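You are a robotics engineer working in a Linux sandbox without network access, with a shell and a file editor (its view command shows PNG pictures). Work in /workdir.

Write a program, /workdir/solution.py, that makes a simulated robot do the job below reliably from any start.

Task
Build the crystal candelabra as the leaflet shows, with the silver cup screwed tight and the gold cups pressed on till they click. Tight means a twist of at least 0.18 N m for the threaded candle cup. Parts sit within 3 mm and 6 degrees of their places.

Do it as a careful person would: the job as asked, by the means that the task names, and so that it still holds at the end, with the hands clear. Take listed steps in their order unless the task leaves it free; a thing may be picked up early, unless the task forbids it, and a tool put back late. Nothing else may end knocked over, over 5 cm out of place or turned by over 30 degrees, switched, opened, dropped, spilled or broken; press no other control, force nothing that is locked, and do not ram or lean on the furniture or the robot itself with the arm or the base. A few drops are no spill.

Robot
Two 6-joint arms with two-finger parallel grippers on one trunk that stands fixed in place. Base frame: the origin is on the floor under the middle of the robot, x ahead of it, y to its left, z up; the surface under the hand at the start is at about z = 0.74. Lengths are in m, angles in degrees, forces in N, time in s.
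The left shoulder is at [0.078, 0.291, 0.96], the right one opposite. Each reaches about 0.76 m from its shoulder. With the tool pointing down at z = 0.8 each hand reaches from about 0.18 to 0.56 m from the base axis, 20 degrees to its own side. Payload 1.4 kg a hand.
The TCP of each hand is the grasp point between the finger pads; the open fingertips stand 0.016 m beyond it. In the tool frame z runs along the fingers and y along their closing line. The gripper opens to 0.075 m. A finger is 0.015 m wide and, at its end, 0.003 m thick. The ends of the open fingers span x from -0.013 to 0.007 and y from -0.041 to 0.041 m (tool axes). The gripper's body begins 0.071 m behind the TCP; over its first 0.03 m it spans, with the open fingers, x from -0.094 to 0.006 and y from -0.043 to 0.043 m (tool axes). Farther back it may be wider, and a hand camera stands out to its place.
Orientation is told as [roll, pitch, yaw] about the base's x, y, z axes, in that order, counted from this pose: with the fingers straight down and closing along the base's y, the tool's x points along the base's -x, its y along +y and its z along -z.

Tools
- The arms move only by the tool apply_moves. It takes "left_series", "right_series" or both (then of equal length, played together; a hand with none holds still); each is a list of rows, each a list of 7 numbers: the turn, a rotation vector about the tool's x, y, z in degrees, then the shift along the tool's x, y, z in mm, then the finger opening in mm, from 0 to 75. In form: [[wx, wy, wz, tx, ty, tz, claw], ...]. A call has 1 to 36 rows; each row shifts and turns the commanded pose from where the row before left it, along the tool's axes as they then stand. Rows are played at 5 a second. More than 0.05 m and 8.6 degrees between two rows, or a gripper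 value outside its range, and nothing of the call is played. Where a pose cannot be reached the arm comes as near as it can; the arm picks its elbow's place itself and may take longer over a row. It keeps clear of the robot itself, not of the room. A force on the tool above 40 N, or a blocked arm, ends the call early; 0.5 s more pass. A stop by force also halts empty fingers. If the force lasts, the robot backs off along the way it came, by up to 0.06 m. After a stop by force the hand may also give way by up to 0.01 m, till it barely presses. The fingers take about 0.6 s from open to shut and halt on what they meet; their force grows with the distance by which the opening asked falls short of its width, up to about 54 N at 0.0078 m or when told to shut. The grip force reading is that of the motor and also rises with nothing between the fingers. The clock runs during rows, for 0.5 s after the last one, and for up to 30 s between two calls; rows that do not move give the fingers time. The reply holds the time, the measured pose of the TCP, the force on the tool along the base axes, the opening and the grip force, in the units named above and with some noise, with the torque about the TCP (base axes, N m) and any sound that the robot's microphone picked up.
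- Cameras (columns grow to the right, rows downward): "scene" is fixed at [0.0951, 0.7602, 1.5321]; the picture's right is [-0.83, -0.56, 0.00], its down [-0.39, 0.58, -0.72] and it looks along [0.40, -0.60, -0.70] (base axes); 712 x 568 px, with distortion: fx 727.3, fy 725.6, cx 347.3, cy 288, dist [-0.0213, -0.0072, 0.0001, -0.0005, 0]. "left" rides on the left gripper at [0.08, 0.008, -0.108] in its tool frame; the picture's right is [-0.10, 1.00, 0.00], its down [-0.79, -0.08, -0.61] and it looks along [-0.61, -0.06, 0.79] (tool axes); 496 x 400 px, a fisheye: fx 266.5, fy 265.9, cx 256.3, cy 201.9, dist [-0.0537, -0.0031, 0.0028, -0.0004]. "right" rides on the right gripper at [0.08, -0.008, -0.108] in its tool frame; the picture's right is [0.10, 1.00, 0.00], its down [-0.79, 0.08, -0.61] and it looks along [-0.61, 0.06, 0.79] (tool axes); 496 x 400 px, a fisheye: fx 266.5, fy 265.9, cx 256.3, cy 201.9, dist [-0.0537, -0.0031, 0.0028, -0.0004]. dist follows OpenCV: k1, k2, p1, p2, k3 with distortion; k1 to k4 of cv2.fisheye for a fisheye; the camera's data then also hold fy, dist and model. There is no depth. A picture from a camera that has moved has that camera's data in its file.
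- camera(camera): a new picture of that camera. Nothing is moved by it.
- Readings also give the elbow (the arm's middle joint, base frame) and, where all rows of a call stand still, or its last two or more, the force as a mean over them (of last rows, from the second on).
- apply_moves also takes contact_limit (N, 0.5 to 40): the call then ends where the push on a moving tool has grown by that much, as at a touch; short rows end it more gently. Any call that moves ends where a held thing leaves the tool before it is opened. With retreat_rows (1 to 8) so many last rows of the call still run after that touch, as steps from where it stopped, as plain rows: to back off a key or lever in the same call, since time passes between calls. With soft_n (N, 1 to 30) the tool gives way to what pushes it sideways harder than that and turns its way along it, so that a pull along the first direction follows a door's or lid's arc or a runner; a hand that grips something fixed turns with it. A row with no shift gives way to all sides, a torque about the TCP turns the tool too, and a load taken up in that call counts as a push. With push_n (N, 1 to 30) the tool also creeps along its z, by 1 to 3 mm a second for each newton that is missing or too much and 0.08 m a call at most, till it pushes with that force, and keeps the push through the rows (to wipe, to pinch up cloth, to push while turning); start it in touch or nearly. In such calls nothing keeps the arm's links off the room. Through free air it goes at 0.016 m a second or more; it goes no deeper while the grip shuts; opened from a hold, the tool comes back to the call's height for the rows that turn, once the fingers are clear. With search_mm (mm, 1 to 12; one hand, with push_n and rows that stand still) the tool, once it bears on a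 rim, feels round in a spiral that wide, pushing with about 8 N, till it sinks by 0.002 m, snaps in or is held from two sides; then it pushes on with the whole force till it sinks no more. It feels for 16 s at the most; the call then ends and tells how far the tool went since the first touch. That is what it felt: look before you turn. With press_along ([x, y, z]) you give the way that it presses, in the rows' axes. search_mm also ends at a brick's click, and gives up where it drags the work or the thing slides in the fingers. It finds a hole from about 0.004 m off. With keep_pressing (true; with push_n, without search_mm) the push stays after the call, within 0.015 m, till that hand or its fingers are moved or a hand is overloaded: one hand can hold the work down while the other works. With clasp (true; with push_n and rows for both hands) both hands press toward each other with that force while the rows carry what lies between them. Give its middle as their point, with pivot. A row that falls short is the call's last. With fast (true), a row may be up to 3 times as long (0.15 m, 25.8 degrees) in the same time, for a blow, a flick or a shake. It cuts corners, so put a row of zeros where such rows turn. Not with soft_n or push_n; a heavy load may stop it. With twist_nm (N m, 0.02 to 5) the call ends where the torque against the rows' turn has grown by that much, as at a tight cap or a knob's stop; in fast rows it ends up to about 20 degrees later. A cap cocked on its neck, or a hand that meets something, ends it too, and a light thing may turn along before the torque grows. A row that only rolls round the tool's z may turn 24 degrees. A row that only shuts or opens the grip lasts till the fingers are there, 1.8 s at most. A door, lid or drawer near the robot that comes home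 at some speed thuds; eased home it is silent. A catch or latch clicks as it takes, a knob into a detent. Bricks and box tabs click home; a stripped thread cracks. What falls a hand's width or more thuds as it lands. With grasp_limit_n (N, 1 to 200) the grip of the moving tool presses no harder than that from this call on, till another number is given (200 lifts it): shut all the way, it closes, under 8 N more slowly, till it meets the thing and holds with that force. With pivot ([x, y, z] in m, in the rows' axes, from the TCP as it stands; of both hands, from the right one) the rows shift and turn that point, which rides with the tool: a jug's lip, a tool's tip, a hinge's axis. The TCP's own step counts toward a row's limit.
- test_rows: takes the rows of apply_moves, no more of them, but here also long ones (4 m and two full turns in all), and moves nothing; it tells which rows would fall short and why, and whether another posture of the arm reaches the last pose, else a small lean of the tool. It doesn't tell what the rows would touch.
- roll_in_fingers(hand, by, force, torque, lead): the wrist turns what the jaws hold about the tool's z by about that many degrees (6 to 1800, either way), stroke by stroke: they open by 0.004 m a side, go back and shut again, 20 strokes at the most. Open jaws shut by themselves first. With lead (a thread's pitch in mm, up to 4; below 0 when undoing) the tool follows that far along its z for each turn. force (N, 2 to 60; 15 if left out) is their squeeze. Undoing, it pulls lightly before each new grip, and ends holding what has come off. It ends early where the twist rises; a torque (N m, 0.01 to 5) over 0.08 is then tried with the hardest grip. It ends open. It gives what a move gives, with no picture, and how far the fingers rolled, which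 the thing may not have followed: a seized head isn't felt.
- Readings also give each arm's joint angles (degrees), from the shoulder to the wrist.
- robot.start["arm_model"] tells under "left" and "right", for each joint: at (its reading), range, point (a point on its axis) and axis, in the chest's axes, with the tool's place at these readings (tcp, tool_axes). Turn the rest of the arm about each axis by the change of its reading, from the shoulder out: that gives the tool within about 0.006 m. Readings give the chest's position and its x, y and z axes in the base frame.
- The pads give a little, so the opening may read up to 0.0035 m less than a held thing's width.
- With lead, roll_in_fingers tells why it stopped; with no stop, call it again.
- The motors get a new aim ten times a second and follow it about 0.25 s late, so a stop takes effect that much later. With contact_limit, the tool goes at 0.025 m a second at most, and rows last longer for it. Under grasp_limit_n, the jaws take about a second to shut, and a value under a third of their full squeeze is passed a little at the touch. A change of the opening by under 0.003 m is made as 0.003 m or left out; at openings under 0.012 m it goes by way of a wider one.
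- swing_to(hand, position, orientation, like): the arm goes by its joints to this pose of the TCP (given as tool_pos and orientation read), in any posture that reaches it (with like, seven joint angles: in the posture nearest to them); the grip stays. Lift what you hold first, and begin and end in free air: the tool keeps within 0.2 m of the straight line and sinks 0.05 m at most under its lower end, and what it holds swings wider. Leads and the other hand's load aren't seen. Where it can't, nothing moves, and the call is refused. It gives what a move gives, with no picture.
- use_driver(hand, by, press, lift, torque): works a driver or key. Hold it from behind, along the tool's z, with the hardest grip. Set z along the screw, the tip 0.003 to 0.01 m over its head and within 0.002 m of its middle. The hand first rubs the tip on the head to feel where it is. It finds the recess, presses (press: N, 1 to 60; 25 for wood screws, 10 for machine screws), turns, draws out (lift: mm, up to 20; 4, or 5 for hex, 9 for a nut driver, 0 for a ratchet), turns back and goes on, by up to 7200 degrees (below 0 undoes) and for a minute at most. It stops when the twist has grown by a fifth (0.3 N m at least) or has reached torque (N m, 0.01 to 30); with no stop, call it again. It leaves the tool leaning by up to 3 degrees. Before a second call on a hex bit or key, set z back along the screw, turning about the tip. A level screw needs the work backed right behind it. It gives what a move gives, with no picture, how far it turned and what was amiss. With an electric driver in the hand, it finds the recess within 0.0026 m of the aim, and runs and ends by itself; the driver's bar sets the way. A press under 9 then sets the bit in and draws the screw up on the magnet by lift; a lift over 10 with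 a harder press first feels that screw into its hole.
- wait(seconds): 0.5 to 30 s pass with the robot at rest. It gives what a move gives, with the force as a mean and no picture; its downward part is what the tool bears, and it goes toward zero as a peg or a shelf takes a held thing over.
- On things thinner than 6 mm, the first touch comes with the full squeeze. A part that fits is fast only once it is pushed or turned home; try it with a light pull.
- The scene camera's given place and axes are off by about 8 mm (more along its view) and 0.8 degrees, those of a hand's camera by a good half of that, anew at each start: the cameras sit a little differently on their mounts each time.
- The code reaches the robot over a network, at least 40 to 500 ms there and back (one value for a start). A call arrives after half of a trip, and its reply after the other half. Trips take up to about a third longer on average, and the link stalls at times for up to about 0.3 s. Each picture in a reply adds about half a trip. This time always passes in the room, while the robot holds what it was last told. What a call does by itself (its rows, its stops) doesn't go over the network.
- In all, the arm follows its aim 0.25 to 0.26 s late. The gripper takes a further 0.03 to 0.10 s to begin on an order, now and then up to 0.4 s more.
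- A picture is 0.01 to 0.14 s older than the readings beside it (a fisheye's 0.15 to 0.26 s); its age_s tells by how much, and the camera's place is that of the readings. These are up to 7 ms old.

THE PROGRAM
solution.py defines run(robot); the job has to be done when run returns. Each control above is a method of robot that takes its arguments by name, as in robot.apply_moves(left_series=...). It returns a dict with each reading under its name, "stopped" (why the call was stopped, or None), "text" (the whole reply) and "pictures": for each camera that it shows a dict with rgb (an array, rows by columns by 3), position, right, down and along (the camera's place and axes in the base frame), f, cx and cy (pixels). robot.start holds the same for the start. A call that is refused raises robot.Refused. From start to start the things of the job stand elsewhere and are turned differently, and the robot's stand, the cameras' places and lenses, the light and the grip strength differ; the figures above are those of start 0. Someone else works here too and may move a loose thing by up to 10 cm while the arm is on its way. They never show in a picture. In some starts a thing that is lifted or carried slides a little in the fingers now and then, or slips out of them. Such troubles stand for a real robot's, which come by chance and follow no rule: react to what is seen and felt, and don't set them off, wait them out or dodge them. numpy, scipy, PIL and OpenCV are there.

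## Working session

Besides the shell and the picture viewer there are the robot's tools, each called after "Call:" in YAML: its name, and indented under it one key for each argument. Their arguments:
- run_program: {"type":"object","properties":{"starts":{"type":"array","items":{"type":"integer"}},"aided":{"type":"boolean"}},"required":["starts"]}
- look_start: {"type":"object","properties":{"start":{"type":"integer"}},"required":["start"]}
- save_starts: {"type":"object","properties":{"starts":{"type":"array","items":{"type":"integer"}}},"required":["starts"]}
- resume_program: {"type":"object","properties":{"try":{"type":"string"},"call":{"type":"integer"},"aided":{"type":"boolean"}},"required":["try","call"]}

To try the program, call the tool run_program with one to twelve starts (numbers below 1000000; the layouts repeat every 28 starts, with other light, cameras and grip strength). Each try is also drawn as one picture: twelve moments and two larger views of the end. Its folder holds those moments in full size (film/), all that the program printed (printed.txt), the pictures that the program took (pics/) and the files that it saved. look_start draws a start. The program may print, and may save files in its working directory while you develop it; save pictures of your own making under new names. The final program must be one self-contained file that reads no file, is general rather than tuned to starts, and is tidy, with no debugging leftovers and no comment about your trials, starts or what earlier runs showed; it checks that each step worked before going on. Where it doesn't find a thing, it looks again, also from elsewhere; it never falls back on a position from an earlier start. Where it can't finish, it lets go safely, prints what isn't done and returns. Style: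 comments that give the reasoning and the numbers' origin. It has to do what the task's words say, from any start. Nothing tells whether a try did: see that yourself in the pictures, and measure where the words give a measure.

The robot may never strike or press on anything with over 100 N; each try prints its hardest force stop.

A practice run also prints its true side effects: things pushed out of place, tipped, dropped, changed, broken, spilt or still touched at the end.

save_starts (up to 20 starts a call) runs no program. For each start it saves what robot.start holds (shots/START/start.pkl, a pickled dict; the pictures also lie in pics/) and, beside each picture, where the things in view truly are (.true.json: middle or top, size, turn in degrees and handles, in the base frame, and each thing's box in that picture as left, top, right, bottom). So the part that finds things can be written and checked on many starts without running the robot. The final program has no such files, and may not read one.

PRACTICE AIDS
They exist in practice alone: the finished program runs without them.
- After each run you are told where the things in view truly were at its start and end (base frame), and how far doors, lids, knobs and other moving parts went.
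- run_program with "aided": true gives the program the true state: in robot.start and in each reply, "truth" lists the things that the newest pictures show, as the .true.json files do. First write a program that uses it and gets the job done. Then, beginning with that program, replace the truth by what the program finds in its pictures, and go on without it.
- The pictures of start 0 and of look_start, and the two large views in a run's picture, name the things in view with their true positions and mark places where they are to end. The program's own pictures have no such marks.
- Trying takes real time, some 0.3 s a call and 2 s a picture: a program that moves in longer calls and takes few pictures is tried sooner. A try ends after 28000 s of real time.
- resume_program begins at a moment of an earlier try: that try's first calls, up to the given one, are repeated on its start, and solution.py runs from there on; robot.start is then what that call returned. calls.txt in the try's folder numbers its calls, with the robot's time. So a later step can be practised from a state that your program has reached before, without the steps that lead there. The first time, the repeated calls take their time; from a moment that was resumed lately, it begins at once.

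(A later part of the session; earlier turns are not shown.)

```bash
cd /workdir; cat src/60_rig.py src/64_handle.py
```

```text
# ======================================================================================
# The robot with what it knows of the table
# ======================================================================================

class Part(Body):
    """A thing of the kit."""

    def __init__(self, shape, pose=None, host=None):
        super().__init__(shape, pose)
        self.host, self.built = host, False  # the thing that bears it, and whether it is in its final place
        self.score, self.misses = 0.35, 0  # how well its edges showed when it was found, and how often it was missed
        self.home = None  # the pose and the host that it had before it was taken or missed
        self.riders = []  # while it is lost: what it bears, and where

    def __str__(self):
        return self.shape.name

    def veil(self):
        """Dots as high as a tall thing stands, over all the places that it may have been moved to (by up to 0.1 m)."""
        top = max((place @ part.shape.hull)[:, 2].max() for part, place in self.riders + [(self, Pose(np.eye(3), 0 * UP))])
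        dots = grid(*[np.arange(-0.3, 0.3, 0.015)] * 2, [0]).reshape(-1, 3)
        return dots[norm(dots) < 0.13 + 0.1 * bool(self.riders)] + np.r_[self.pose.p[:2], TABLE + top]


class Rig:
    """The two arms, the things whose places are known, and those that are lost."""

    def __init__(self, robot):
        self.robot, self.reading = robot, robot.start
        self.arms = {hand: Arm(self, hand) for hand in HANDS}
        self.parts, self.lost, self.clutter, self.heard = [], [], np.zeros((0, 3)), ""
        self.random = np.random.default_rng(0)  # one stream for all searches, so that a second try differs from the first

    def call(self, control, **arguments):
        try:
            self.reading = getattr(self.robot, control)(**arguments)
        except self.robot.Refused as refusal:
            raise Trouble(f"a move was refused ({refusal})") from refusal
        self.heard += str(self.reading.get("heard", ""))
        return self.reading["stopped"]

    def check_hands(self):
        """Carry the held parts along with the hands; fingers that have shut have lost theirs."""
        for arm in self.arms.values():
            if part := arm.held:
                part.pose = arm.tool @ arm.in_hand
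                if arm.gap < 3 * MM:
                    arm.held = None
                    self.lose(part)
                    raise Slip(f"the {part} slipped out of the {arm.hand} hand")

    def picture(self, arm):
        data = self.robot.camera(camera=arm.hand)["pictures"][arm.hand]
        return Picture(data, arm.model, arm.gap, arm.other.bodies(), arm.load)

    def others(self, *parts):
        return [part for part in self.parts if part not in parts]

    def family(self, part):
        """The part with all that sits on it."""
        return [part] + [member for child in self.parts if child.host is part for member in self.family(child)]

    def lose(self, part):
        family = self.family(part)
        part.riders = [(rider, part.pose.inv() @ rider.pose) for rider in family[1:]]
        self.parts, self.lost = self.others(*family), self.lost + [part]

    def regain(self, part, pose, host=None):
        part.pose, part.host = pose, host
        for rider, place in part.riders:
            rider.pose = pose @ place
        self.parts += [part] + [rider for rider, _ in part.riders]
        self.lost.remove(part)
        self.clutter = self.clutter[part.distance(self.clutter) > 15 * MM]

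    def obstacles(self, arm=None, but=(), more=()):
        """What stands on the table and, for a given arm, the other arm too."""
        bodies = self.others(*but, *[a.held for a in self.arms.values()]) + list(more)
        if arm:
            bodies += arm.other.bodies() + [part for part in [arm.other.held] if part and part not in but]
        return Obstacles([self.clutter] + self.veils() + [body.dots() for body in bodies])

    def veils(self):
        return [part.veil() for part in self.lost if part.pose and part.shape in (FOOT, CANDLE_BLOCK)]

    def park(self, arm):
        side = SIDE[arm.hand]
        rest = arm.joints(Pose(attitude(10 * DEG * side, 25 * DEG), [0.33, 0.38 * side, 1.03]))
        if np.abs(arm.q - rest).max() > 3 * DEG:
            arm.follow(arm.route(rest, self.obstacles(arm)))

    def make_way(self, arm, postures):
        """The other arm steps aside if it is in the way of these postures."""
        near = Obstacles([body.dots() for body in arm.other.bodies()])
        if not arm.other.held and min(near.gap(body, 0.03).min() for body in arm.bodies(postures)) < 0.02:
            self.park(arm.other)

    def travel(self, arm, q):
        if np.isfinite(q).all():
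            self.make_way(arm, joint_line(arm.q, q, 0.03))
        arm.follow(arm.route(q, self.obstacles(arm)))

    def viewpoint(self, arm, spot, merit, far, hiding=(), spots=None):
        """A posture from which the arm's camera sees a spot; `merit` rates the directions toward the camera."""
        random, count = self.random, 10000
        out = unit(random.normal(size=(count, 3)))
        out[:, 2] = np.abs(out[:, 2]) * 1.15 - 0.15
        out, distance = unit(out), random.uniform(*far, count)
        # The spot is to lie in the half of the picture that the fingers leave free.
        tilt = about(0, random.uniform(8, 26, count) * DEG) @ about(1, random.uniform(-35, 35, count) * DEG)
        down = unit(np.cross(out, random.normal(size=(count, 3))))
        R = np.stack([np.cross(down, -out), down, -out], -1) @ tilt.swapaxes(1, 2)
        q = arm.joints(Pose(R, spot + out * distance[:, None]) @ arm.model.mount.inv())
        cost = strain(arm, q) - merit(out) + 6 * distance + 0.5 * np.nan_to_num(norm((q - arm.q) * JOINT_LEVERS))
        order = np.argsort(cost)[:np.isfinite(cost).sum()]
        obstacles, spots = self.obstacles(arm), np.array([spot] if spots is None else spots)
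        for some in (order[first:first + 25] for first in range(0, len(order), 25)):
            for k in some[arm.clearance(q[some], obstacles, cargo=arm.cargo) > 22 * MM]:
                if hidden(spots, spot + out[k] * distance[k], hiding).mean() < 0.3:
                    return q[k]
        raise Trouble(f"the {arm.hand} camera has no view of the work")


# ======================================================================================
# Taking parts, passing them from hand to hand and setting them down
# ======================================================================================

SQUEEZE = {FOOT: 60, CROSS_ARM: 60}  # N; 20 holds any of the light parts
SPARE_SPOTS = grid(np.arange(0.28, 0.58, 0.02), np.arange(-0.56, 0.57, 0.02), [0.0]).reshape(-1, 3)


def spun(angles):
    return Pose(about(2, angles), np.zeros(3))


def meetings(giver, tool, width, puts):
    """Ways for the other hand to take over a part that is held at `tool` (in the part's frame): cost, grip, tool pose."""
    hand, found = Obstacles([body.dots() for body in gripper(giver.hand, tool, width + 2 * MM)]), []
    for put in puts[:24]:
        tools = spun(SPINS[::18] if put.part.shape is CROSS_ARM else SPINS) @ put.grip.tool
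        path = Pose.stack([tools[k].shifted(-tools.axis[k] * back * MM) for k in range(len(tools.p)) for back in (0, 8, 18, 32)])
        gaps = [hand.gap(body, 20 * MM).reshape(-1, 4).min(1) for body in gripper(giver.other.hand, path, put.grip.width + 12 * MM)]
        costs = put.cost + 1.5 * crowding(np.minimum(np.minimum(*gaps[:2]), np.minimum(*gaps[2:]) - 10 * MM), 3 * MM)
        found += [(cost, put.grip, tools[k]) for k, cost in enumerate(costs) if np.isfinite(cost)]
    return sorted(found, key=lambda meeting: meeting[0])


class Handler(Surveyor):
    """Moves parts about."""

    def __init__(self, robot):
        super().__init__(robot)
        self.ghost = []  # the candelabra as it is going to stand

    def take(self, reach):
        """Pick a part up, looking on the way whether it is still there and where just."""
        arm, part, planned = reach.arm, reach.part, reach.part.pose
        gripped = reach.tool @ reach.grip.spot

        def tool(offset):
            return reach.tool.shifted(part.pose @ planned.local(gripped) - gripped + UP * reach.lift + offset)

        arm.claw, lookout = reach.opening, reach.way + UP * 60 * MM
        for offset in [lookout, reach.way][not arm.has_room(arm.joints(tool(lookout)), self.obstacles(), 8 * MM):]:
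            self.travel(arm, arm.joints(tool(offset)))
            if self.confirm(part, [self.picture(arm)]) is False:
                self.miss(part.host or part)
                raise Trouble(f"the {part} is no longer where it was")
        if norm(part.middle - planned @ part.shape.middle) > 7 * MM or norm(part.pose.minus(planned)[:3]) > 9 * DEG:
            raise Trouble(f"the {part} does not lie quite as was thought")
        arm.settle(tool(reach.way / 2), 2 * MM, 1)
        arm.glide(tool(0))
        arm.settle(tool(0), 1.2 * MM)
        for share in np.linspace(0, 1, 1 + math.ceil(reach.lift / (1.5 * MM)))[1:]:
            arm.claw = reach.opening + (reach.grip.width - reach.opening) * share
            arm.glide(tool(-UP * reach.lift * share))
        part.home = part.pose, part.host
        if not self.close_on(arm, part, reach.grip):
            self.lose(part)
            raise Trouble(f"the fingers shut to {arm.gap / MM:.1f} mm on the {part}")
        part.host = None
        up = arm.tool.shifted(UP * 30 * MM)
        arm.glide(up if arm.model.slack(arm.joints(up)) > 0 else arm.tool.shifted(reach.way), load=arm.weight())

    def close_on(self, arm, part, grip):
        """Shut the fingers; True if they hold the part as was meant."""
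        arm.set_claw(0, grasp_limit_n=SQUEEZE.get(part.shape, 20))
        if not (-4 * MM < arm.gap - grip.width < 2.5 * MM if grip.square else arm.gap > 4 * MM):
            return False
        held = arm.tool.inv() @ part.pose
        if arm.gap < grip.width + 10 * MM:
            # The pads square the part up and centre it.
            y, place = np.eye(3)[1], held @ grip.place
            across = held.R @ grip.tool.R[:, 1] if part.shape is CROSS_ARM else unit(y - held.axis * held.axis[1])
            if part.shape is CROSS_ARM:
                place = min([held @ (grip.place * [s, s, 1]) for s in (1, -1)], key=norm)
            held = held.turned(swing(across * np.sign(across[1]), y), place).shifted(-y * place[1])
        arm.held, arm.in_hand, arm.grip, arm.width = part, held, grip, arm.gap
        self.check_hands()
        return True

    def held_guess(self, arm, loose=1.0):
        """The part in the fingers can slide between the pads and swivel about the closing line."""
        sizes = np.r_[1 * DEG, 2 * DEG * loose, 1 * DEG, 1.5 * MM * loose, 0.7 * MM, 1.5 * MM * loose]
        return Guess([arm.held], np.kron(np.eye(2), arm.tool.R) * sizes, arm.tool @ arm.grip.spot)

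    def see_held(self, arm, pictures):
        """Find how the part sits in the fingers; if it does not show where it should, it may have slid far."""
        part, others, finds = arm.held, self.others(arm.held), []
        for loose, count in ((1, 600), (4, 4000)):
            if not finds or finds[0][0] < 0.25:
                part.pose = arm.tool @ arm.in_hand
                search(self.held_guess(arm, loose), pictures, others, count)
                guess = self.held_guess(arm)
                fit([guess], pictures, others, play=0.3 if len(pictures) == 1 else 2)
                finds.append((guess.score - 0.015 * (loose - 1), part.pose))
        score, part.pose = max(finds, key=lambda find: find[0])
        arm.in_hand = arm.tool.inv() @ part.pose
        return score

    def let_go(self, arm):
        """Let what is under the part take its weight, and open the fingers."""
        if norm(arm.load[:3]) > 1:
            arm.glide(arm.tool, load=arm.weight(0))
        arm.held = None
        arm.set_claw(min(arm.gap + 12 * MM, 75 * MM))

    def back_off(self, arm, far=35 * MM):
        """Draw the open hand out along whichever line leaves most room."""
        tool, obstacles = arm.tool, self.obstacles(arm)
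        ways = ways_out(tool) * far
        q = arm.joints(tool.shifted(ways[:, None] * np.array([0.2, 0.45, 0.7, 1])[:, None]))
        reach, room = (arm.model.slack(q) > 0).all(1), np.full(len(ways), -1.0)
        room[reach] = np.log(np.maximum(arm.clearance(q[reach].reshape(-1, 6), obstacles), 1e-4) / 1e-4).reshape(-1, 4).sum(1)
        arm.glide(tool.shifted(ways[np.argmax(room)]), load=NO_LOAD)

    def hand_over(self, giver, puts):
        """Pass the held part to the other hand, which takes it with the grip of one of `puts`."""
        taker, part, random = giver.other, giver.held, self.random
        options = meetings(giver, giver.in_hand.inv(), giver.gap, puts)[:60]
        if not options:
            raise Trouble(f"no room for a second hand on the {part}")
        # Try the part in many places and attitudes in front of the chest; low ones are better, should it fall.
        count = 40000
        which, place = random.integers(len(options), size=count), random.uniform([0.3, -0.25, 0.84], [0.52, 0.25, 1.08], (count, 3))
        tools = Pose(attitude((-SIDE[taker.hand] * 50 + random.normal(0, 40, count)) * DEG, random.uniform(0, 120, count) * DEG,
                              random.uniform(-120, 120, count) * DEG), place)
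        qs = (taker.joints(tools), taker.joints(tools.shifted(-tools.axis * 32 * MM)),
              giver.joints(tools @ Pose.stack([tool for _, _, tool in options])[which].inv() @ giver.in_hand.inv()))
        cost = (np.array([cost for cost, _, _ in options])[which] + strain(taker, qs[0]) + strain(taker, qs[1])
                + strain(giver, qs[2]) + 4 * place[:, 2] + 0.1 * np.nan_to_num(qs[0][:, 4:] ** 2 + qs[2][:, 4:] ** 2).sum(1)
                + 0.5 * np.nan_to_num(norm((qs[2] - giver.q) * JOINT_LEVERS)))
        for built in self.parts:
            cost += 0.2 * built.built * (norm(place[:, :2] - built.middle[:2]) < 0.09)
        obstacles, order = self.obstacles(), np.argsort(cost)[:min(800, np.isfinite(cost).sum())]
        clear = np.minimum(taker.clearance(qs[1][order], obstacles), giver.clearance(qs[2][order], obstacles, cargo=giver.cargo))
        for k in order[clear > 25 * MM]:
            links = Obstacles([body.dots() for body in giver.bodies(qs[2][k])[4:]])
            if taker.clearance(np.array([qs[0][k], qs[1][k]]), links).min() > 20 * MM:
                break
        else:
            raise Trouble(f"no place to hand the {part} over")
        _, grip, local = options[which[k]]
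        self.travel(giver, qs[2][k])
        taker.claw, tool = grip.width + 12 * MM, part.pose @ local
        self.travel(taker, taker.joints(tool.shifted(-tool.axis * 32 * MM)))
        self.see_held(giver, [self.picture(giver), self.picture(taker)])
        tool = part.pose @ local
        taker.glide(tool.shifted(-tool.axis * 16 * MM))
        taker.glide(tool)
        taker.settle(tool, 1.2 * MM)
        if not self.close_on(taker, part, grip):
            raise Trouble(f"the second hand shut to {taker.gap / MM:.1f} mm on the {part}")
        giver.held = None
        giver.set_claw(giver.gap + 10 * MM)
        self.back_off(giver)
        taker.glide(taker.tool, load=taker.weight())
        self.see_held(taker, [self.picture(taker), self.picture(giver)])

    def carry(self, arm, tool):
        """Bring the held part to a pose just over the table: on a straight line and low if there is room."""
        obstacles = self.obstacles()
        for lift in np.array([0, 35, 60]) * MM:
            corners = [arm.tool, arm.tool.shifted(UP * lift), tool.shifted(UP * (lift + 25 * MM))]
            q = np.concatenate([arm.line(a, b) for a, b in zip(corners, corners[1:])])
            if arm.has_room(q[len(q) // 10:], obstacles, 8 * MM) and arm.has_room(q, obstacles, 1.5 * MM):
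                self.make_way(arm, q)
                for corner in corners[1 + (not lift):]:
                    arm.glide(corner, 20 * MM)
                break
        else:
            self.travel(arm, arm.joints(tool.shifted(UP * 30 * MM)))
        arm.glide(tool, 6 * MM)
        arm.settle(tool, 1.5 * MM, 2)

    def spot_costs(self, arm):
        """How well suited each spare spot is for the held part: in the open, in easy reach, not far to go."""
        bodies = self.others(arm.held) + self.ghost
        dots = thin_out(np.concatenate([self.clutter] + [body.dots() for body in bodies]), 12 * MM)
        # A leaning hand needs the more room beside a thing the taller that is.
        room = (cdist(SPARE_SPOTS[:, :2], dots[:, :2]) - np.minimum(0.6 * (dots[:, 2] - TABLE), 60 * MM)).min(1)
        room -= min(arm.held.shape.radius, 40 * MM)
        shoulder = np.hypot(SPARE_SPOTS[:, 0] - 0.06, np.abs(SPARE_SPOTS[:, 1]) - 0.3)
        return (4 * np.maximum(1 - room / (50 * MM), 0) ** 2 + ((shoulder - 0.38) / 0.12) ** 2
                + 2 * norm((SPARE_SPOTS - arm.held.middle)[:, :2]))

    def set_down(self, arm, rests=None, site=None):
        """Put the held part on the table, at a site or a spare spot, resting in one of the given ways or as it can."""
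        part, random, count = arm.held, self.random, 20000
        if rests is None:
            rests = [resting(part.shape, tilt * DEG, 0) @ spun(spin) for tilt in RESTS[part.shape]
                     if tilt in (0, RESTS[part.shape][0]) for spin in (SPINS if tilt else [0])]
        spots, cost = (SPARE_SPOTS, self.spot_costs(arm)) if site is None else (np.array([site * [1, 1, 0]]), np.zeros(1))
        which = random.choice(np.argsort(cost)[:150], count)
        poses = Pose(about(2, random.uniform(0, 2 * math.pi, count)), spots[which])
        poses = poses @ Pose.stack(rests)[random.integers(len(rests), size=count)]
        tools, opening = poses @ arm.in_hand.inv(), np.full(count, min(arm.gap + 12 * MM, 75 * MM))
        lift = np.maximum(FLOOR - finger_height(tools, opening), 0.5 * MM)
        cost = cost[which] + (lift / (4 * MM)) ** 2 + 0.5 * np.nan_to_num(norm((arm.joints(tools) - arm.q) * JOINT_LEVERS))
        obstacles, tools = self.obstacles(), tools.shifted(UP * lift[:, None])
        if site is None:
            some = np.argsort(cost + strain(arm, arm.joints(tools)))[:1500]
            cost[np.setdiff1d(np.arange(count), some)] = np.inf
            cost[some] += crowding(self.obstacles(more=self.ghost).gap(Body(part.shape, poses[some]), 20 * MM) - 11 * MM)
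        best = ranked(arm, tools, cost, opening, obstacles, putting=True)
        if not best:
            raise Trouble(f"no room to set the {part} down")
        _, k, _ = best[0]
        self.carry(arm, tools[k])
        self.let_go(arm)
        part.pose = poses[k].shifted((part.middle - poses[k] @ part.shape.middle) * [1, 1, 0])
        self.back_off(arm)
        if site is None:  # it may roll
            part.home = part.pose, None
            self.lose(part)

    def easiest(self, part, obstacles):
        """The cheapest square grip of either hand on a part, if there is one."""
        costs = {grip: grip.cost for grip in grips_of(part.shape)}
        return cheapest(reach for arm in self.arms.values() for reach in reaches(arm, part, costs, obstacles))

    def fetch(self, part):
        """Move a part that lies awkwardly, or in the way, to a spare spot; False if no hand can get hold of it."""
        obstacles = self.obstacles()
        reach = self.easiest(part, obstacles)
        if part.shape in PINCHES and (not reach or reach.cost > 2.5):
            near = min(self.arms.values(), key=lambda arm: norm(arm.model.base.p - part.middle))
            reach = cheapest([reach, pinch(near, part, obstacles, self.random)])
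        if not reach:
            return False
        self.take(reach)
        # It is put down just as it lay, so it does not matter how exactly it sits in the fingers.
        lay = part.pose.shifted(np.r_[-part.middle[:2], (reach.tool.p - reach.arm.tool.p)[2]])
        self.set_down(reach.arm, None if part.home[1] else [lay])
        self.restock([part.middle])
        return True
```

```bash
cd /workdir; cat src/66_seat.py src/70_build.py
```

```text
# ======================================================================================
# Bringing parts to their seats
# ======================================================================================

# How far the fingers should lean from a part's axis when they seat it, and within how much (degrees): enough
# for the camera to see the part's lower end and for the wrist to stay within its range, but no more.
PITCHES = {FOOT: (36, 12), DROP: (15, 60), GOLD_CUP: (20, 25), SILVER_CUP: (20, 25), CANDLE: (45, 25)}
PLAY = {DROP: 1.5, CANDLE: 0.8}  # how near to its seat's middle a part is brought before it enters (mm); else 0.6
HANDOVER = 1.5  # its cost
THREAD = 1.25 * MM
FROM_ABOVE = square_grip(HOLDS[SILVER_CUP][0], 0, (-2, 2), 0.0)


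class Seat:
    """Where a part belongs on its host (mm, host's frame), and the height at which it first engages."""

    def __init__(self, shape, host, place, top):
        self.shape, self.host, self.place, self.play = shape, host, np.array(place) * MM, PLAY.get(shape, 0.6) * MM
        self.mouth = np.r_[self.place[:2], top * MM]
        self.depth = self.mouth[2] - self.place[2]

    def entered(self):
        """The part far enough in to be let go; the cross arm points across the table."""
        return Body(self.shape, Pose(about(2, 90 * DEG), self.host.pose @ self.mouth - UP * min(self.depth, 12 * MM)))


def ways_to_put(arm, body, obstacles):
    """How an arm can hold a part at this end pose, cheapest first."""
    pitch, spread = PITCHES.get(body.shape, (30, 25))
    costs = {grip: grip.cost + 0.5 * ((grip.pitch - pitch) / spread) ** 2 for grip in grips_of(body.shape) if grip.seats}
    return reaches(arm, body, {grip: cost for grip, cost in costs.items() if cost < 4}, obstacles, 4.0, putting=True)


class Fitter(Handler):
    """Seats parts under the eyes of both cameras."""

    def plan(self, parts, target):
        """The cheapest way to bring one of these parts to a target: cost, reach, and the other hand's ways if it takes over."""
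        obstacles, plans = self.obstacles(), []
        puts = {arm: ways_to_put(arm, target, self.obstacles(but=parts)) for arm in self.arms.values()}
        for arm in puts:
            for part in parts:
                costs = {put.grip: put.cost for put in puts[arm]}
                plans += [(reach.cost, reach, None) for reach in reaches(arm, part, costs, obstacles)]
        for arm in puts if target.shape is not FOOT else ():
            costs = {grip: grip.cost for grip in grips_of(target.shape)}
            takes = [reach for part in parts for reach in reaches(arm, part, costs, obstacles, 2.0)] if puts[arm.other] else []
            for reach in sorted(takes, key=lambda reach: reach.cost)[:16]:
                if not plans or reach.cost + puts[arm.other][0].cost + HANDOVER < cheapest(plans)[0]:
                    plans += [(reach.cost + cost + HANDOVER, reach, puts[arm.other])
                              for cost, _, _ in meetings(arm, reach.grip.tool, reach.grip.width, puts[arm.other])[:1]]
        return cheapest(plans)

    def present(self, arm, seat):
        """Hold the part over its seat, with the other hand's camera on the spot; False if this arm cannot."""
        actual = arm.grip._replace(tool=arm.in_hand.inv())
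        put = cheapest(reaches(arm, seat.entered(), {actual: 0.0}, self.obstacles(), putting=True))
        if put:
            self.travel(arm, arm.joints(put.tool.shifted(put.way)))
            self.watch(arm, seat.host.pose @ seat.mouth)
        return bool(put)

    def watch(self, arm, spot):
        """Put the other hand where it sees the spot from the side, square to this hand's line of sight."""
        own = unit(((arm.tool @ arm.model.mount).p - spot) * [1, 1, 0])

        def merit(out):
            return -4 * (out @ own + 0.35) ** 2 - 6 * (out[:, 2] - 0.35) ** 2

        spots = spot + np.array([(x, y, 3) for x in (-9, 9) for y in (-9, 9)]) * MM
        self.travel(arm.other, self.viewpoint(arm.other, spot, merit, (0.14, 0.26), arm.bodies() + self.parts, spots))

    def see_build(self, pictures, swung=2.5 * DEG):
        """Follow the work as a whole, which no single stray edge can lead astray."""
        whole = self.family(next(part for part in self.parts if part.shape is FOOT))
        others = self.others(*whole)
        search(Guess(whole, freedom(np.array([2, 2, 0.5]) * MM)), pictures, others)
        # The cross arm is loose on the rod until the silver cup clamps it.
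        swinging = [self.family(part) for part in whole if part.shape is CROSS_ARM]
        guesses = [Guess([part for part in whole if part not in sum(swinging, [])], freedom(np.array([1, 1, 0.5]) * MM))]
        for bodies in swinging:
            guesses.append(Guess(bodies, freedom(0.4 * MM, 1 * DEG, swung), bodies[0].pose.p))
            search(guesses[1], pictures, self.others(*bodies))
        fit(guesses, pictures, others, reach=3, play=2)
        return guesses

    def aim(self, arm, seat, host):
        """Look at the held part and its seat's mouth with both cameras; `host` is moved to where the mouth shows."""
        pictures, part = [self.picture(arm), self.picture(arm.other)], arm.held
        if host is None:
            self.see_build(pictures)
            self.see_held(arm, pictures)
            host = Body(seat.host.shape, seat.host.pose)
        held, mouth = self.held_guess(arm), Guess([host], freedom(0.7 * MM), host.pose @ seat.mouth, 35 * MM)
        others = self.others(part, seat.host)
        search(held, pictures, others + [host])
        search(mouth, pictures, others + [part], 150)
        fit([held, mouth], pictures, others, reach=3, play=2)
        arm.in_hand = arm.tool.inv() @ part.pose
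        return host

    def hold_at(self, arm, place, up=UP):
        """Bring the held part upright, with its lowest point to a place."""
        pose = arm.held.pose
        arm.glide(Pose(swing(pose.axis, up) @ pose.R, place) @ arm.in_hand.inv())

    def line_up(self, arm, seat, aside):
        """Bring the held part just above its seat's mouth; returns the host as the cameras see it there."""
        part, up = arm.held, seat.host.pose.axis
        host = self.aim(arm, seat, None)
        self.hold_at(arm, host.pose @ seat.mouth + up * 6 * MM + aside, up)
        mouth = self.aim(arm, seat, host).pose @ seat.mouth + aside
        # Always coming down, so that friction holds the joints back the same way as in the entry.
        for rise in (4, 3, 2.5, 2):
            if norm((part.pose.p - mouth)[:2]) < seat.play:
                break
            self.hold_at(arm, mouth + up * rise * MM, up)
        return host

    def lower(self, arm, depth, step):
        """Move the held part straight down; returns how far it fell short."""
        before = arm.held.pose.p
        arm.glide(arm.tool.shifted(-UP * depth), step)
        return depth - (before - arm.held.pose.p)[2]

    def enter(self, arm, seat):
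        """Start the held part on its seat. A blocked part shows as lag, since the soft wrist gives first."""
        part = arm.held
        # If it does not go in where the cameras show the seat, it is tried a little to each side.
        for aside in np.r_[np.zeros((2, 3)), flat(np.array([0, 180, 90, 270]) * DEG) * 1.2 * MM]:
            host = self.line_up(arm, seat, aside)
            mouth = host.pose @ seat.mouth
            for depth in (3 * MM, min(8 * MM, seat.depth - 1.5 * MM)):
                self.lower(arm, part.pose.p[2] - mouth[2] + depth, 2.5 * MM)
                if mouth[2] - part.pose.p[2] < depth - 2.5 * MM or norm((part.pose.p - mouth)[:2]) > 3 * MM + seat.play:
                    break
            else:
                return host
            arm.relax()
            self.hold_at(arm, mouth + UP * 14 * MM)
        raise Trouble(f"the {part} does not go onto its place")

    def sink(self, arm, seat, host):
        """Take the part down as far as the hand has room to; it slides the rest."""
        depths = np.linspace(0, arm.held.pose.p[2] - (host.pose @ seat.place)[2], 40)
        q = arm.joints(arm.tool.shifted(-UP * depths[:, None]))
        ok = arm.model.slack(q) > 1 * DEG
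        ok[ok] = arm.clearance(q[ok], self.obstacles(arm), arm.gap + 6 * MM) > 2.5 * MM
        left = depths[max(0, np.argmin(np.r_[ok, False]) - 1)] - 1 * MM
        while left > 1 * MM:
            depth = min(left, 40 * MM)
            left -= depth
            if self.lower(arm, depth, 6 * MM) > 4 * MM:
                break

    def sits(self, part, seat, pictures):
        """Whether the part shows in its seat; it is then taken as built."""
        self.see_build(pictures)
        part.pose = Pose(swing(part.pose.axis, seat.host.pose.axis) @ part.pose.R, seat.host.pose @ seat.place)
        guess = Guess([part], freedom(np.array([1, 1, 2.5]) * MM, 2 * DEG, 3 * DEG * (part.shape is CROSS_ARM)))
        search(guess, pictures, self.others(part))
        fit([guess], pictures, self.others(part), play=2)
        off = part.pose.p - seat.host.pose @ seat.place
        part.built = guess.score > 0.15 and norm(off) < 3 * MM
        part.host = seat.host if part.built else None
        return part.built

    def press(self, arm):
        """Push a gold cup straight down its peg until it clicks; True if it did.

        That takes some 10 N; at about 21 N the foot would tip over its rim.
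        """
        arm.set_claw(0, grasp_limit_n=45)
        tool, lag = arm.tool, arm.lag * [1, 1, 1, 1, 1, 0]
        for push in (4, 7, 10, 12, 14, 16, 18, 19.5):
            if "snap" not in self.heard:
                tool = tool.shifted(UP * (arm.tool.p - tool.p)[2])
                arm.load = np.r_[UP * push, arm.in_hand.p]
                arm.play([arm.command(arm.joints(tool), arm.load).plus(lag)] * 3)
        arm.glide(arm.tool, load=NO_LOAD)
        return "snap" in self.heard

    def screw(self, cup):
        """Run the silver cup down its thread stroke by stroke, then tighten it."""
        obstacles = self.obstacles(but=[cup])
        arm, tools = max(((arm, stroke_range(arm, cup, obstacles)) for arm in self.arms.values()), key=lambda c: len(c[1].p))
        count = len(tools.p)
        above = [arm.joints(tools.shifted(UP * 32 * MM)), arm.joints(tools.shifted(UP * 16 * MM))]
        at = np.argmin(strain(arm, above[0]) + strain(arm, above[1]) + 0.01 * np.arange(count))
        self.park(arm.other)
        arm.claw = 43 * MM
        self.travel(arm, above[0][at])
        self.see_build([self.picture(arm)])
        tools, sunk = tools.shifted(cup.pose.p - (tools[0] @ FROM_ABOVE.tool.inv()).p), 0.0
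        arm.glide(tools[at], 6 * MM)

        def stroke(to, down=0.0, **options):
            steps = np.linspace(at, to, abs(to - at) + 1).astype(int)
            line = tools[steps].shifted(-UP * np.linspace(sunk, sunk + down, len(steps))[:, None])
            line = arm.command(arm.joints(line), NO_LOAD)
            stopped = arm.play([line[k] for k in [*range(len(steps)), -1, -1]], **options)
            return stopped, int(np.argmin(norm(tools.R[:, :, 0] - arm.tool.R[:, 0])))

        for _ in range(24):
            _, at = stroke(0)
            arm.set_claw(0, grasp_limit_n=30)
            stopped, at = stroke(count - 1, THREAD * count * 7.5 / 360, twist_nm=0.12)
            sunk = min(sunk + THREAD * at * 7.5 / 360, 5 * MM)
            arm.set_claw(43 * MM)
            if stopped:
                break
        _, at = stroke(max(0, count // 2 - 6))
        arm.set_claw(0, grasp_limit_n=200)
        while at < count - 1:
            at += 1
            stroke(at)
            twist = arm.reading("ft_torque")[2]
            print("   twist", twist, at, count, sunk)
            if twist > 0.33:
                break
        arm.relax()
        arm.set_claw(43 * MM)
        cup.pose = cup.pose.shifted(-UP * sunk)
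        self.back_off(arm)


def stroke_range(arm, cup, obstacles):
    """The longest run of tool poses round the cup, clockwise from above, that an arm can pass through."""
    tools = Pose(about(2, np.arange(240, -240, -7.5) * DEG), cup.pose.p) @ FROM_ABOVE.tool
    q = arm.joints(tools)
    ok = (arm.model.slack(q) > 4 * DEG) & (arm.model.slack(arm.joints(tools.shifted(UP * 3 * MM))) > 3 * DEG)
    ok[ok] = arm.clearance(q[ok], obstacles, 43 * MM) > 4 * MM
    runs, _ = ndimage.label(ok)
    return tools[np.nonzero(runs == 1 + np.argmax(np.bincount(runs, minlength=2)[1:]))[0]]


# ======================================================================================
# The job
# ======================================================================================

# The leaflet's steps: the part, the step whose part bears it, its place on that one and the height at which
# it first engages (mm). The heights add up from the parts' sizes. The far drop is hung first, so that the
# hand need not reach over the others.
STEPS = [(FOOT, None, (0, 0, 0), 0),
         *[(shape, 0, (0, 0, z), ROD_TOP) for shape, z in ((LARGE_BALL, 26), (RING, 60), (LARGE_BALL, 74), (CROSS_ARM, 108))],
         *[(DROP, 4, eye - (0, 0, 37), 10) for eye in EYES[[3, 0, 1, 2]]],
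         (SMALL_BALL, 0, (0, 0, 124), ROD_TOP), (DISH, 0, (0, 0, 154), ROD_TOP),
         *[(DISH, 4, post + (0, 0, 28), 42) for post in POSTS],
         (SILVER_CUP, 0, (0, 0, 163), ROD_TOP), *[(GOLD_CUP, 4, post + (0, 0, 34), 42) for post in POSTS],
         (CANDLE, 13, (0, 0, 19), 41), (CANDLE, 14, (0, 0, 13), 35), (CANDLE, 15, (0, 0, 13), 35)]


def ghost_at(site):
    """The finished candelabra at a site, step by step."""
    bodies = [Body(FOOT, Pose(about(2, 90 * DEG), site))]
    for shape, host, place, _ in STEPS[1:]:
        bodies.append(Body(shape, bodies[host].pose @ Pose(np.eye(3), np.array(place) * MM)))
    return bodies


class Builder(Fitter):
    """Works through the leaflet."""

    def __init__(self, robot):
        super().__init__(robot)
        self.build = []  # the parts that are in their places, step by step

    def loose(self, shape):
        """The parts of a shape that are still to be used; lost ones are looked for once they are needed."""
        for _ in range(2):
            if parts := [part for part in self.parts if part.shape is shape and not part.built]:
                return parts
            self.restock([part.middle for part in self.lost if part.pose and part.shape is shape])
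        raise Trouble(f"no {shape.name} is to be found")

    def choose_site(self):
        """The site where least is in the way. The silver cup can be screwed on only within 0.4 m of an arm's first axis."""
        sites = grid(np.arange(0.32, 0.45, 0.01), np.arange(-0.14, 0.15, 0.01), [TABLE]).reshape(-1, 3)
        sites = sites[np.hypot(sites[:, 0] - 0.06, np.abs(sites[:, 1]) - 0.3) < 0.395]
        ghost = ghost_at(np.zeros(3))
        base, whole = (cKDTree(np.concatenate([body.dots()[:, :2] for body in bodies])) for bodies in (ghost[:1], ghost))
        # For each kind of thing: what it has to be clear of, from and to which distance (mm) that matters, and how much.
        needs = {FOOT: (base, 0, 1, 0), LARGE_BALL: (base, 10, 30, 1), RING: (base, 10, 30, 1), CROSS_ARM: (base, 10, 30, 3),
                 EMPTY_BLOCK: (whole, 10, 50, 20), CANDLE_BLOCK: (whole, 10, 110, 20), None: (whole, 10, 50, 20)}
        cost = 4 * np.abs(sites[:, 1])
        for shape, dots in [(part.shape, part.dots()) for part in self.parts if not part.host] + [(None, self.clutter)]:
            tree, near, far, weight = needs.get(shape, (whole, 15, 70, 1))
            offsets = (thin_out(dots * [1, 1, 0], 8 * MM) - sites[:, None])[..., :2]
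            gap = tree.query(offsets, distance_upper_bound=far * MM)[0].min(1, initial=1) / MM
            cost += weight * np.clip((far - gap) / (far - near), 0, 1) ** 2
        return sites[np.argmin(cost)]

    def in_the_way(self, part):
        """Whether a part lies where the foot is to stand, or could not be reached once the work has grown."""
        if part.shape not in PINCHES and part.shape is not CROSS_ARM or norm(part.middle - self.ghost[0].middle) > 0.3:
            return False
        if not part.host and self.ghost[0].distance(part.dots()).min() < 10 * MM:
            return True
        last = max(k for k, body in enumerate(self.ghost) if body.shape is part.shape)
        now, then = (self.easiest(part, self.obstacles(but=self.loose(FOOT), more=more)) for more in ([], self.ghost[:last]))
        return bool(now) and (not then or then.cost > now.cost + 1.5)

    def place_foot(self):
        """Clear a site and stand the foot on it."""
        foot, = self.loose(FOOT)
        self.ghost = self.ghost or ghost_at(self.choose_site())
        site = self.ghost[0].pose.p
        for _ in range(len(STEPS)):
            if parts := [part for part in self.parts if self.in_the_way(part)]:
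                self.fetch_one(parts)
            else:
                break
        if norm(foot.pose.p - site) > 8 * MM:
            if not (plan := self.plan([foot], self.ghost[0])):
                raise Trouble("no hand can move the foot")
            arm = plan[1].arm
            self.take(plan[1])
            self.see_held(arm, [self.picture(arm)])
            self.set_down(arm, site=site)
            foot.pose = Pose(np.eye(3), np.r_[foot.pose.p[:2], TABLE])
            if not self.confirm(foot, [self.picture(arm)]) or norm(foot.pose.p - site) > 8 * MM:
                self.miss(foot)
                raise Trouble("the foot does not stand at its site")
        foot.built, self.ghost = True, ghost_at(foot.pose.p)
        return foot

    def fetch_one(self, parts):
        """Move one of these parts to a spare spot or, if none can be got hold of, one of their neighbours."""
        near = [other for part in parts for other in self.others(*parts) if other.shape in PINCHES and not other.built
                and norm(other.middle - part.middle) < 0.1]
        for part in sorted(parts, key=lambda part: part.misses) + near:
            if self.fetch(part):
                return
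        raise Trouble(f"no hand can get hold of the {parts[0]}")

    def install(self, seat):
        """Bring a part to its seat, and return it."""
        for _ in range(4):
            if plan := self.plan(parts := self.loose(seat.shape), seat.entered()):
                break
            self.fetch_one(parts)
        else:
            raise Trouble(f"no hand can bring the {seat.shape.name} to its place")
        _, reach, puts = plan
        arm, part = reach.arm, reach.part
        self.take(reach)
        self.see_held(arm, [self.picture(arm)])
        if puts or not self.present(arm, seat):
            self.hand_over(arm, puts or ways_to_put(arm.other, seat.entered(), self.obstacles()))
            if not self.present(arm := arm.other, seat):
                raise Trouble(f"the {part} sits awry in the fingers")
        self.heard = ""
        try:
            self.sink(arm, seat, self.enter(arm, seat))
            if part.shape is GOLD_CUP:
                self.press(arm)
            self.let_go(arm)
        except Slip:  # it may well have slid into its place
            self.regain(part, part.pose)
            arm.set_claw(arm.width + 12 * MM)
        part.pose = Pose(swing(part.pose.axis, UP) @ part.pose.R, seat.host.pose @ seat.place)
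        self.back_off(arm)
        if not self.sits(part, seat, [self.picture(arm), self.picture(arm.other)]):
            self.lose(part)
            raise Trouble(f"the {part} does not show in its place")
        if part.shape is CROSS_ARM and part.pose.R[1, 0] < 0:
            part.pose = part.pose @ spun(math.pi)  # both ends are alike; the steps count from the left one
        return part

    def recover(self):
        """Free both hands, wherever a step was broken off, and look for what has got lost."""
        for arm in sorted(self.arms.values(), key=lambda arm: bool(arm.held)):
            arm.relax()
            if arm.held:
                self.set_down(arm)
            elif not arm.claw:
                arm.set_claw(min(max(arm.gap, arm.width or 0) + 12 * MM, 75 * MM))
                self.back_off(arm)
            for veil in self.veils():
                under = veil[0, 2] + 25 * MM - TABLE - min(height(body) for body in arm.bodies())
                if under > 0 and norm(veil - arm.tool.p).min() < 0.15:
                    q = arm.line(arm.tool, arm.tool.shifted(UP * under))
                    arm.glide(forward(arm.model.base, q[max(0, np.argmin(np.r_[arm.model.slack(q) > 0, False]) - 1)]))
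        self.restock([part.middle for part in self.lost if part.pose], thorough=bool(self.veils()))

    def insist(self, action, *arguments, tries=7):
        """Do something; when it goes wrong, tidy up and begin it again."""
        for attempt in range(tries):
            try:
                if attempt:
                    self.recover()
                return action(*arguments)
            except Trouble as trouble:
                print(f"Trouble: {trouble}.")
        raise Trouble(f"{tries} tries have failed")

    def do_step(self):
        shape, host, place, top = STEPS[len(self.build)]
        if shape is FOOT:
            part = self.insist(self.place_foot)
        else:
            part = self.insist(self.install, Seat(shape, self.build[host], place, top))
        if shape is SILVER_CUP:
            self.insist(self.screw, part)
        self.build.append(part)

    def withdraw(self):
        for arm in self.arms.values():
            self.park(arm)


def run(robot):
    builder = Builder(robot)
    builder.survey()
    while len(builder.build) < len(STEPS):
        builder.do_step()
    builder.withdraw()
```

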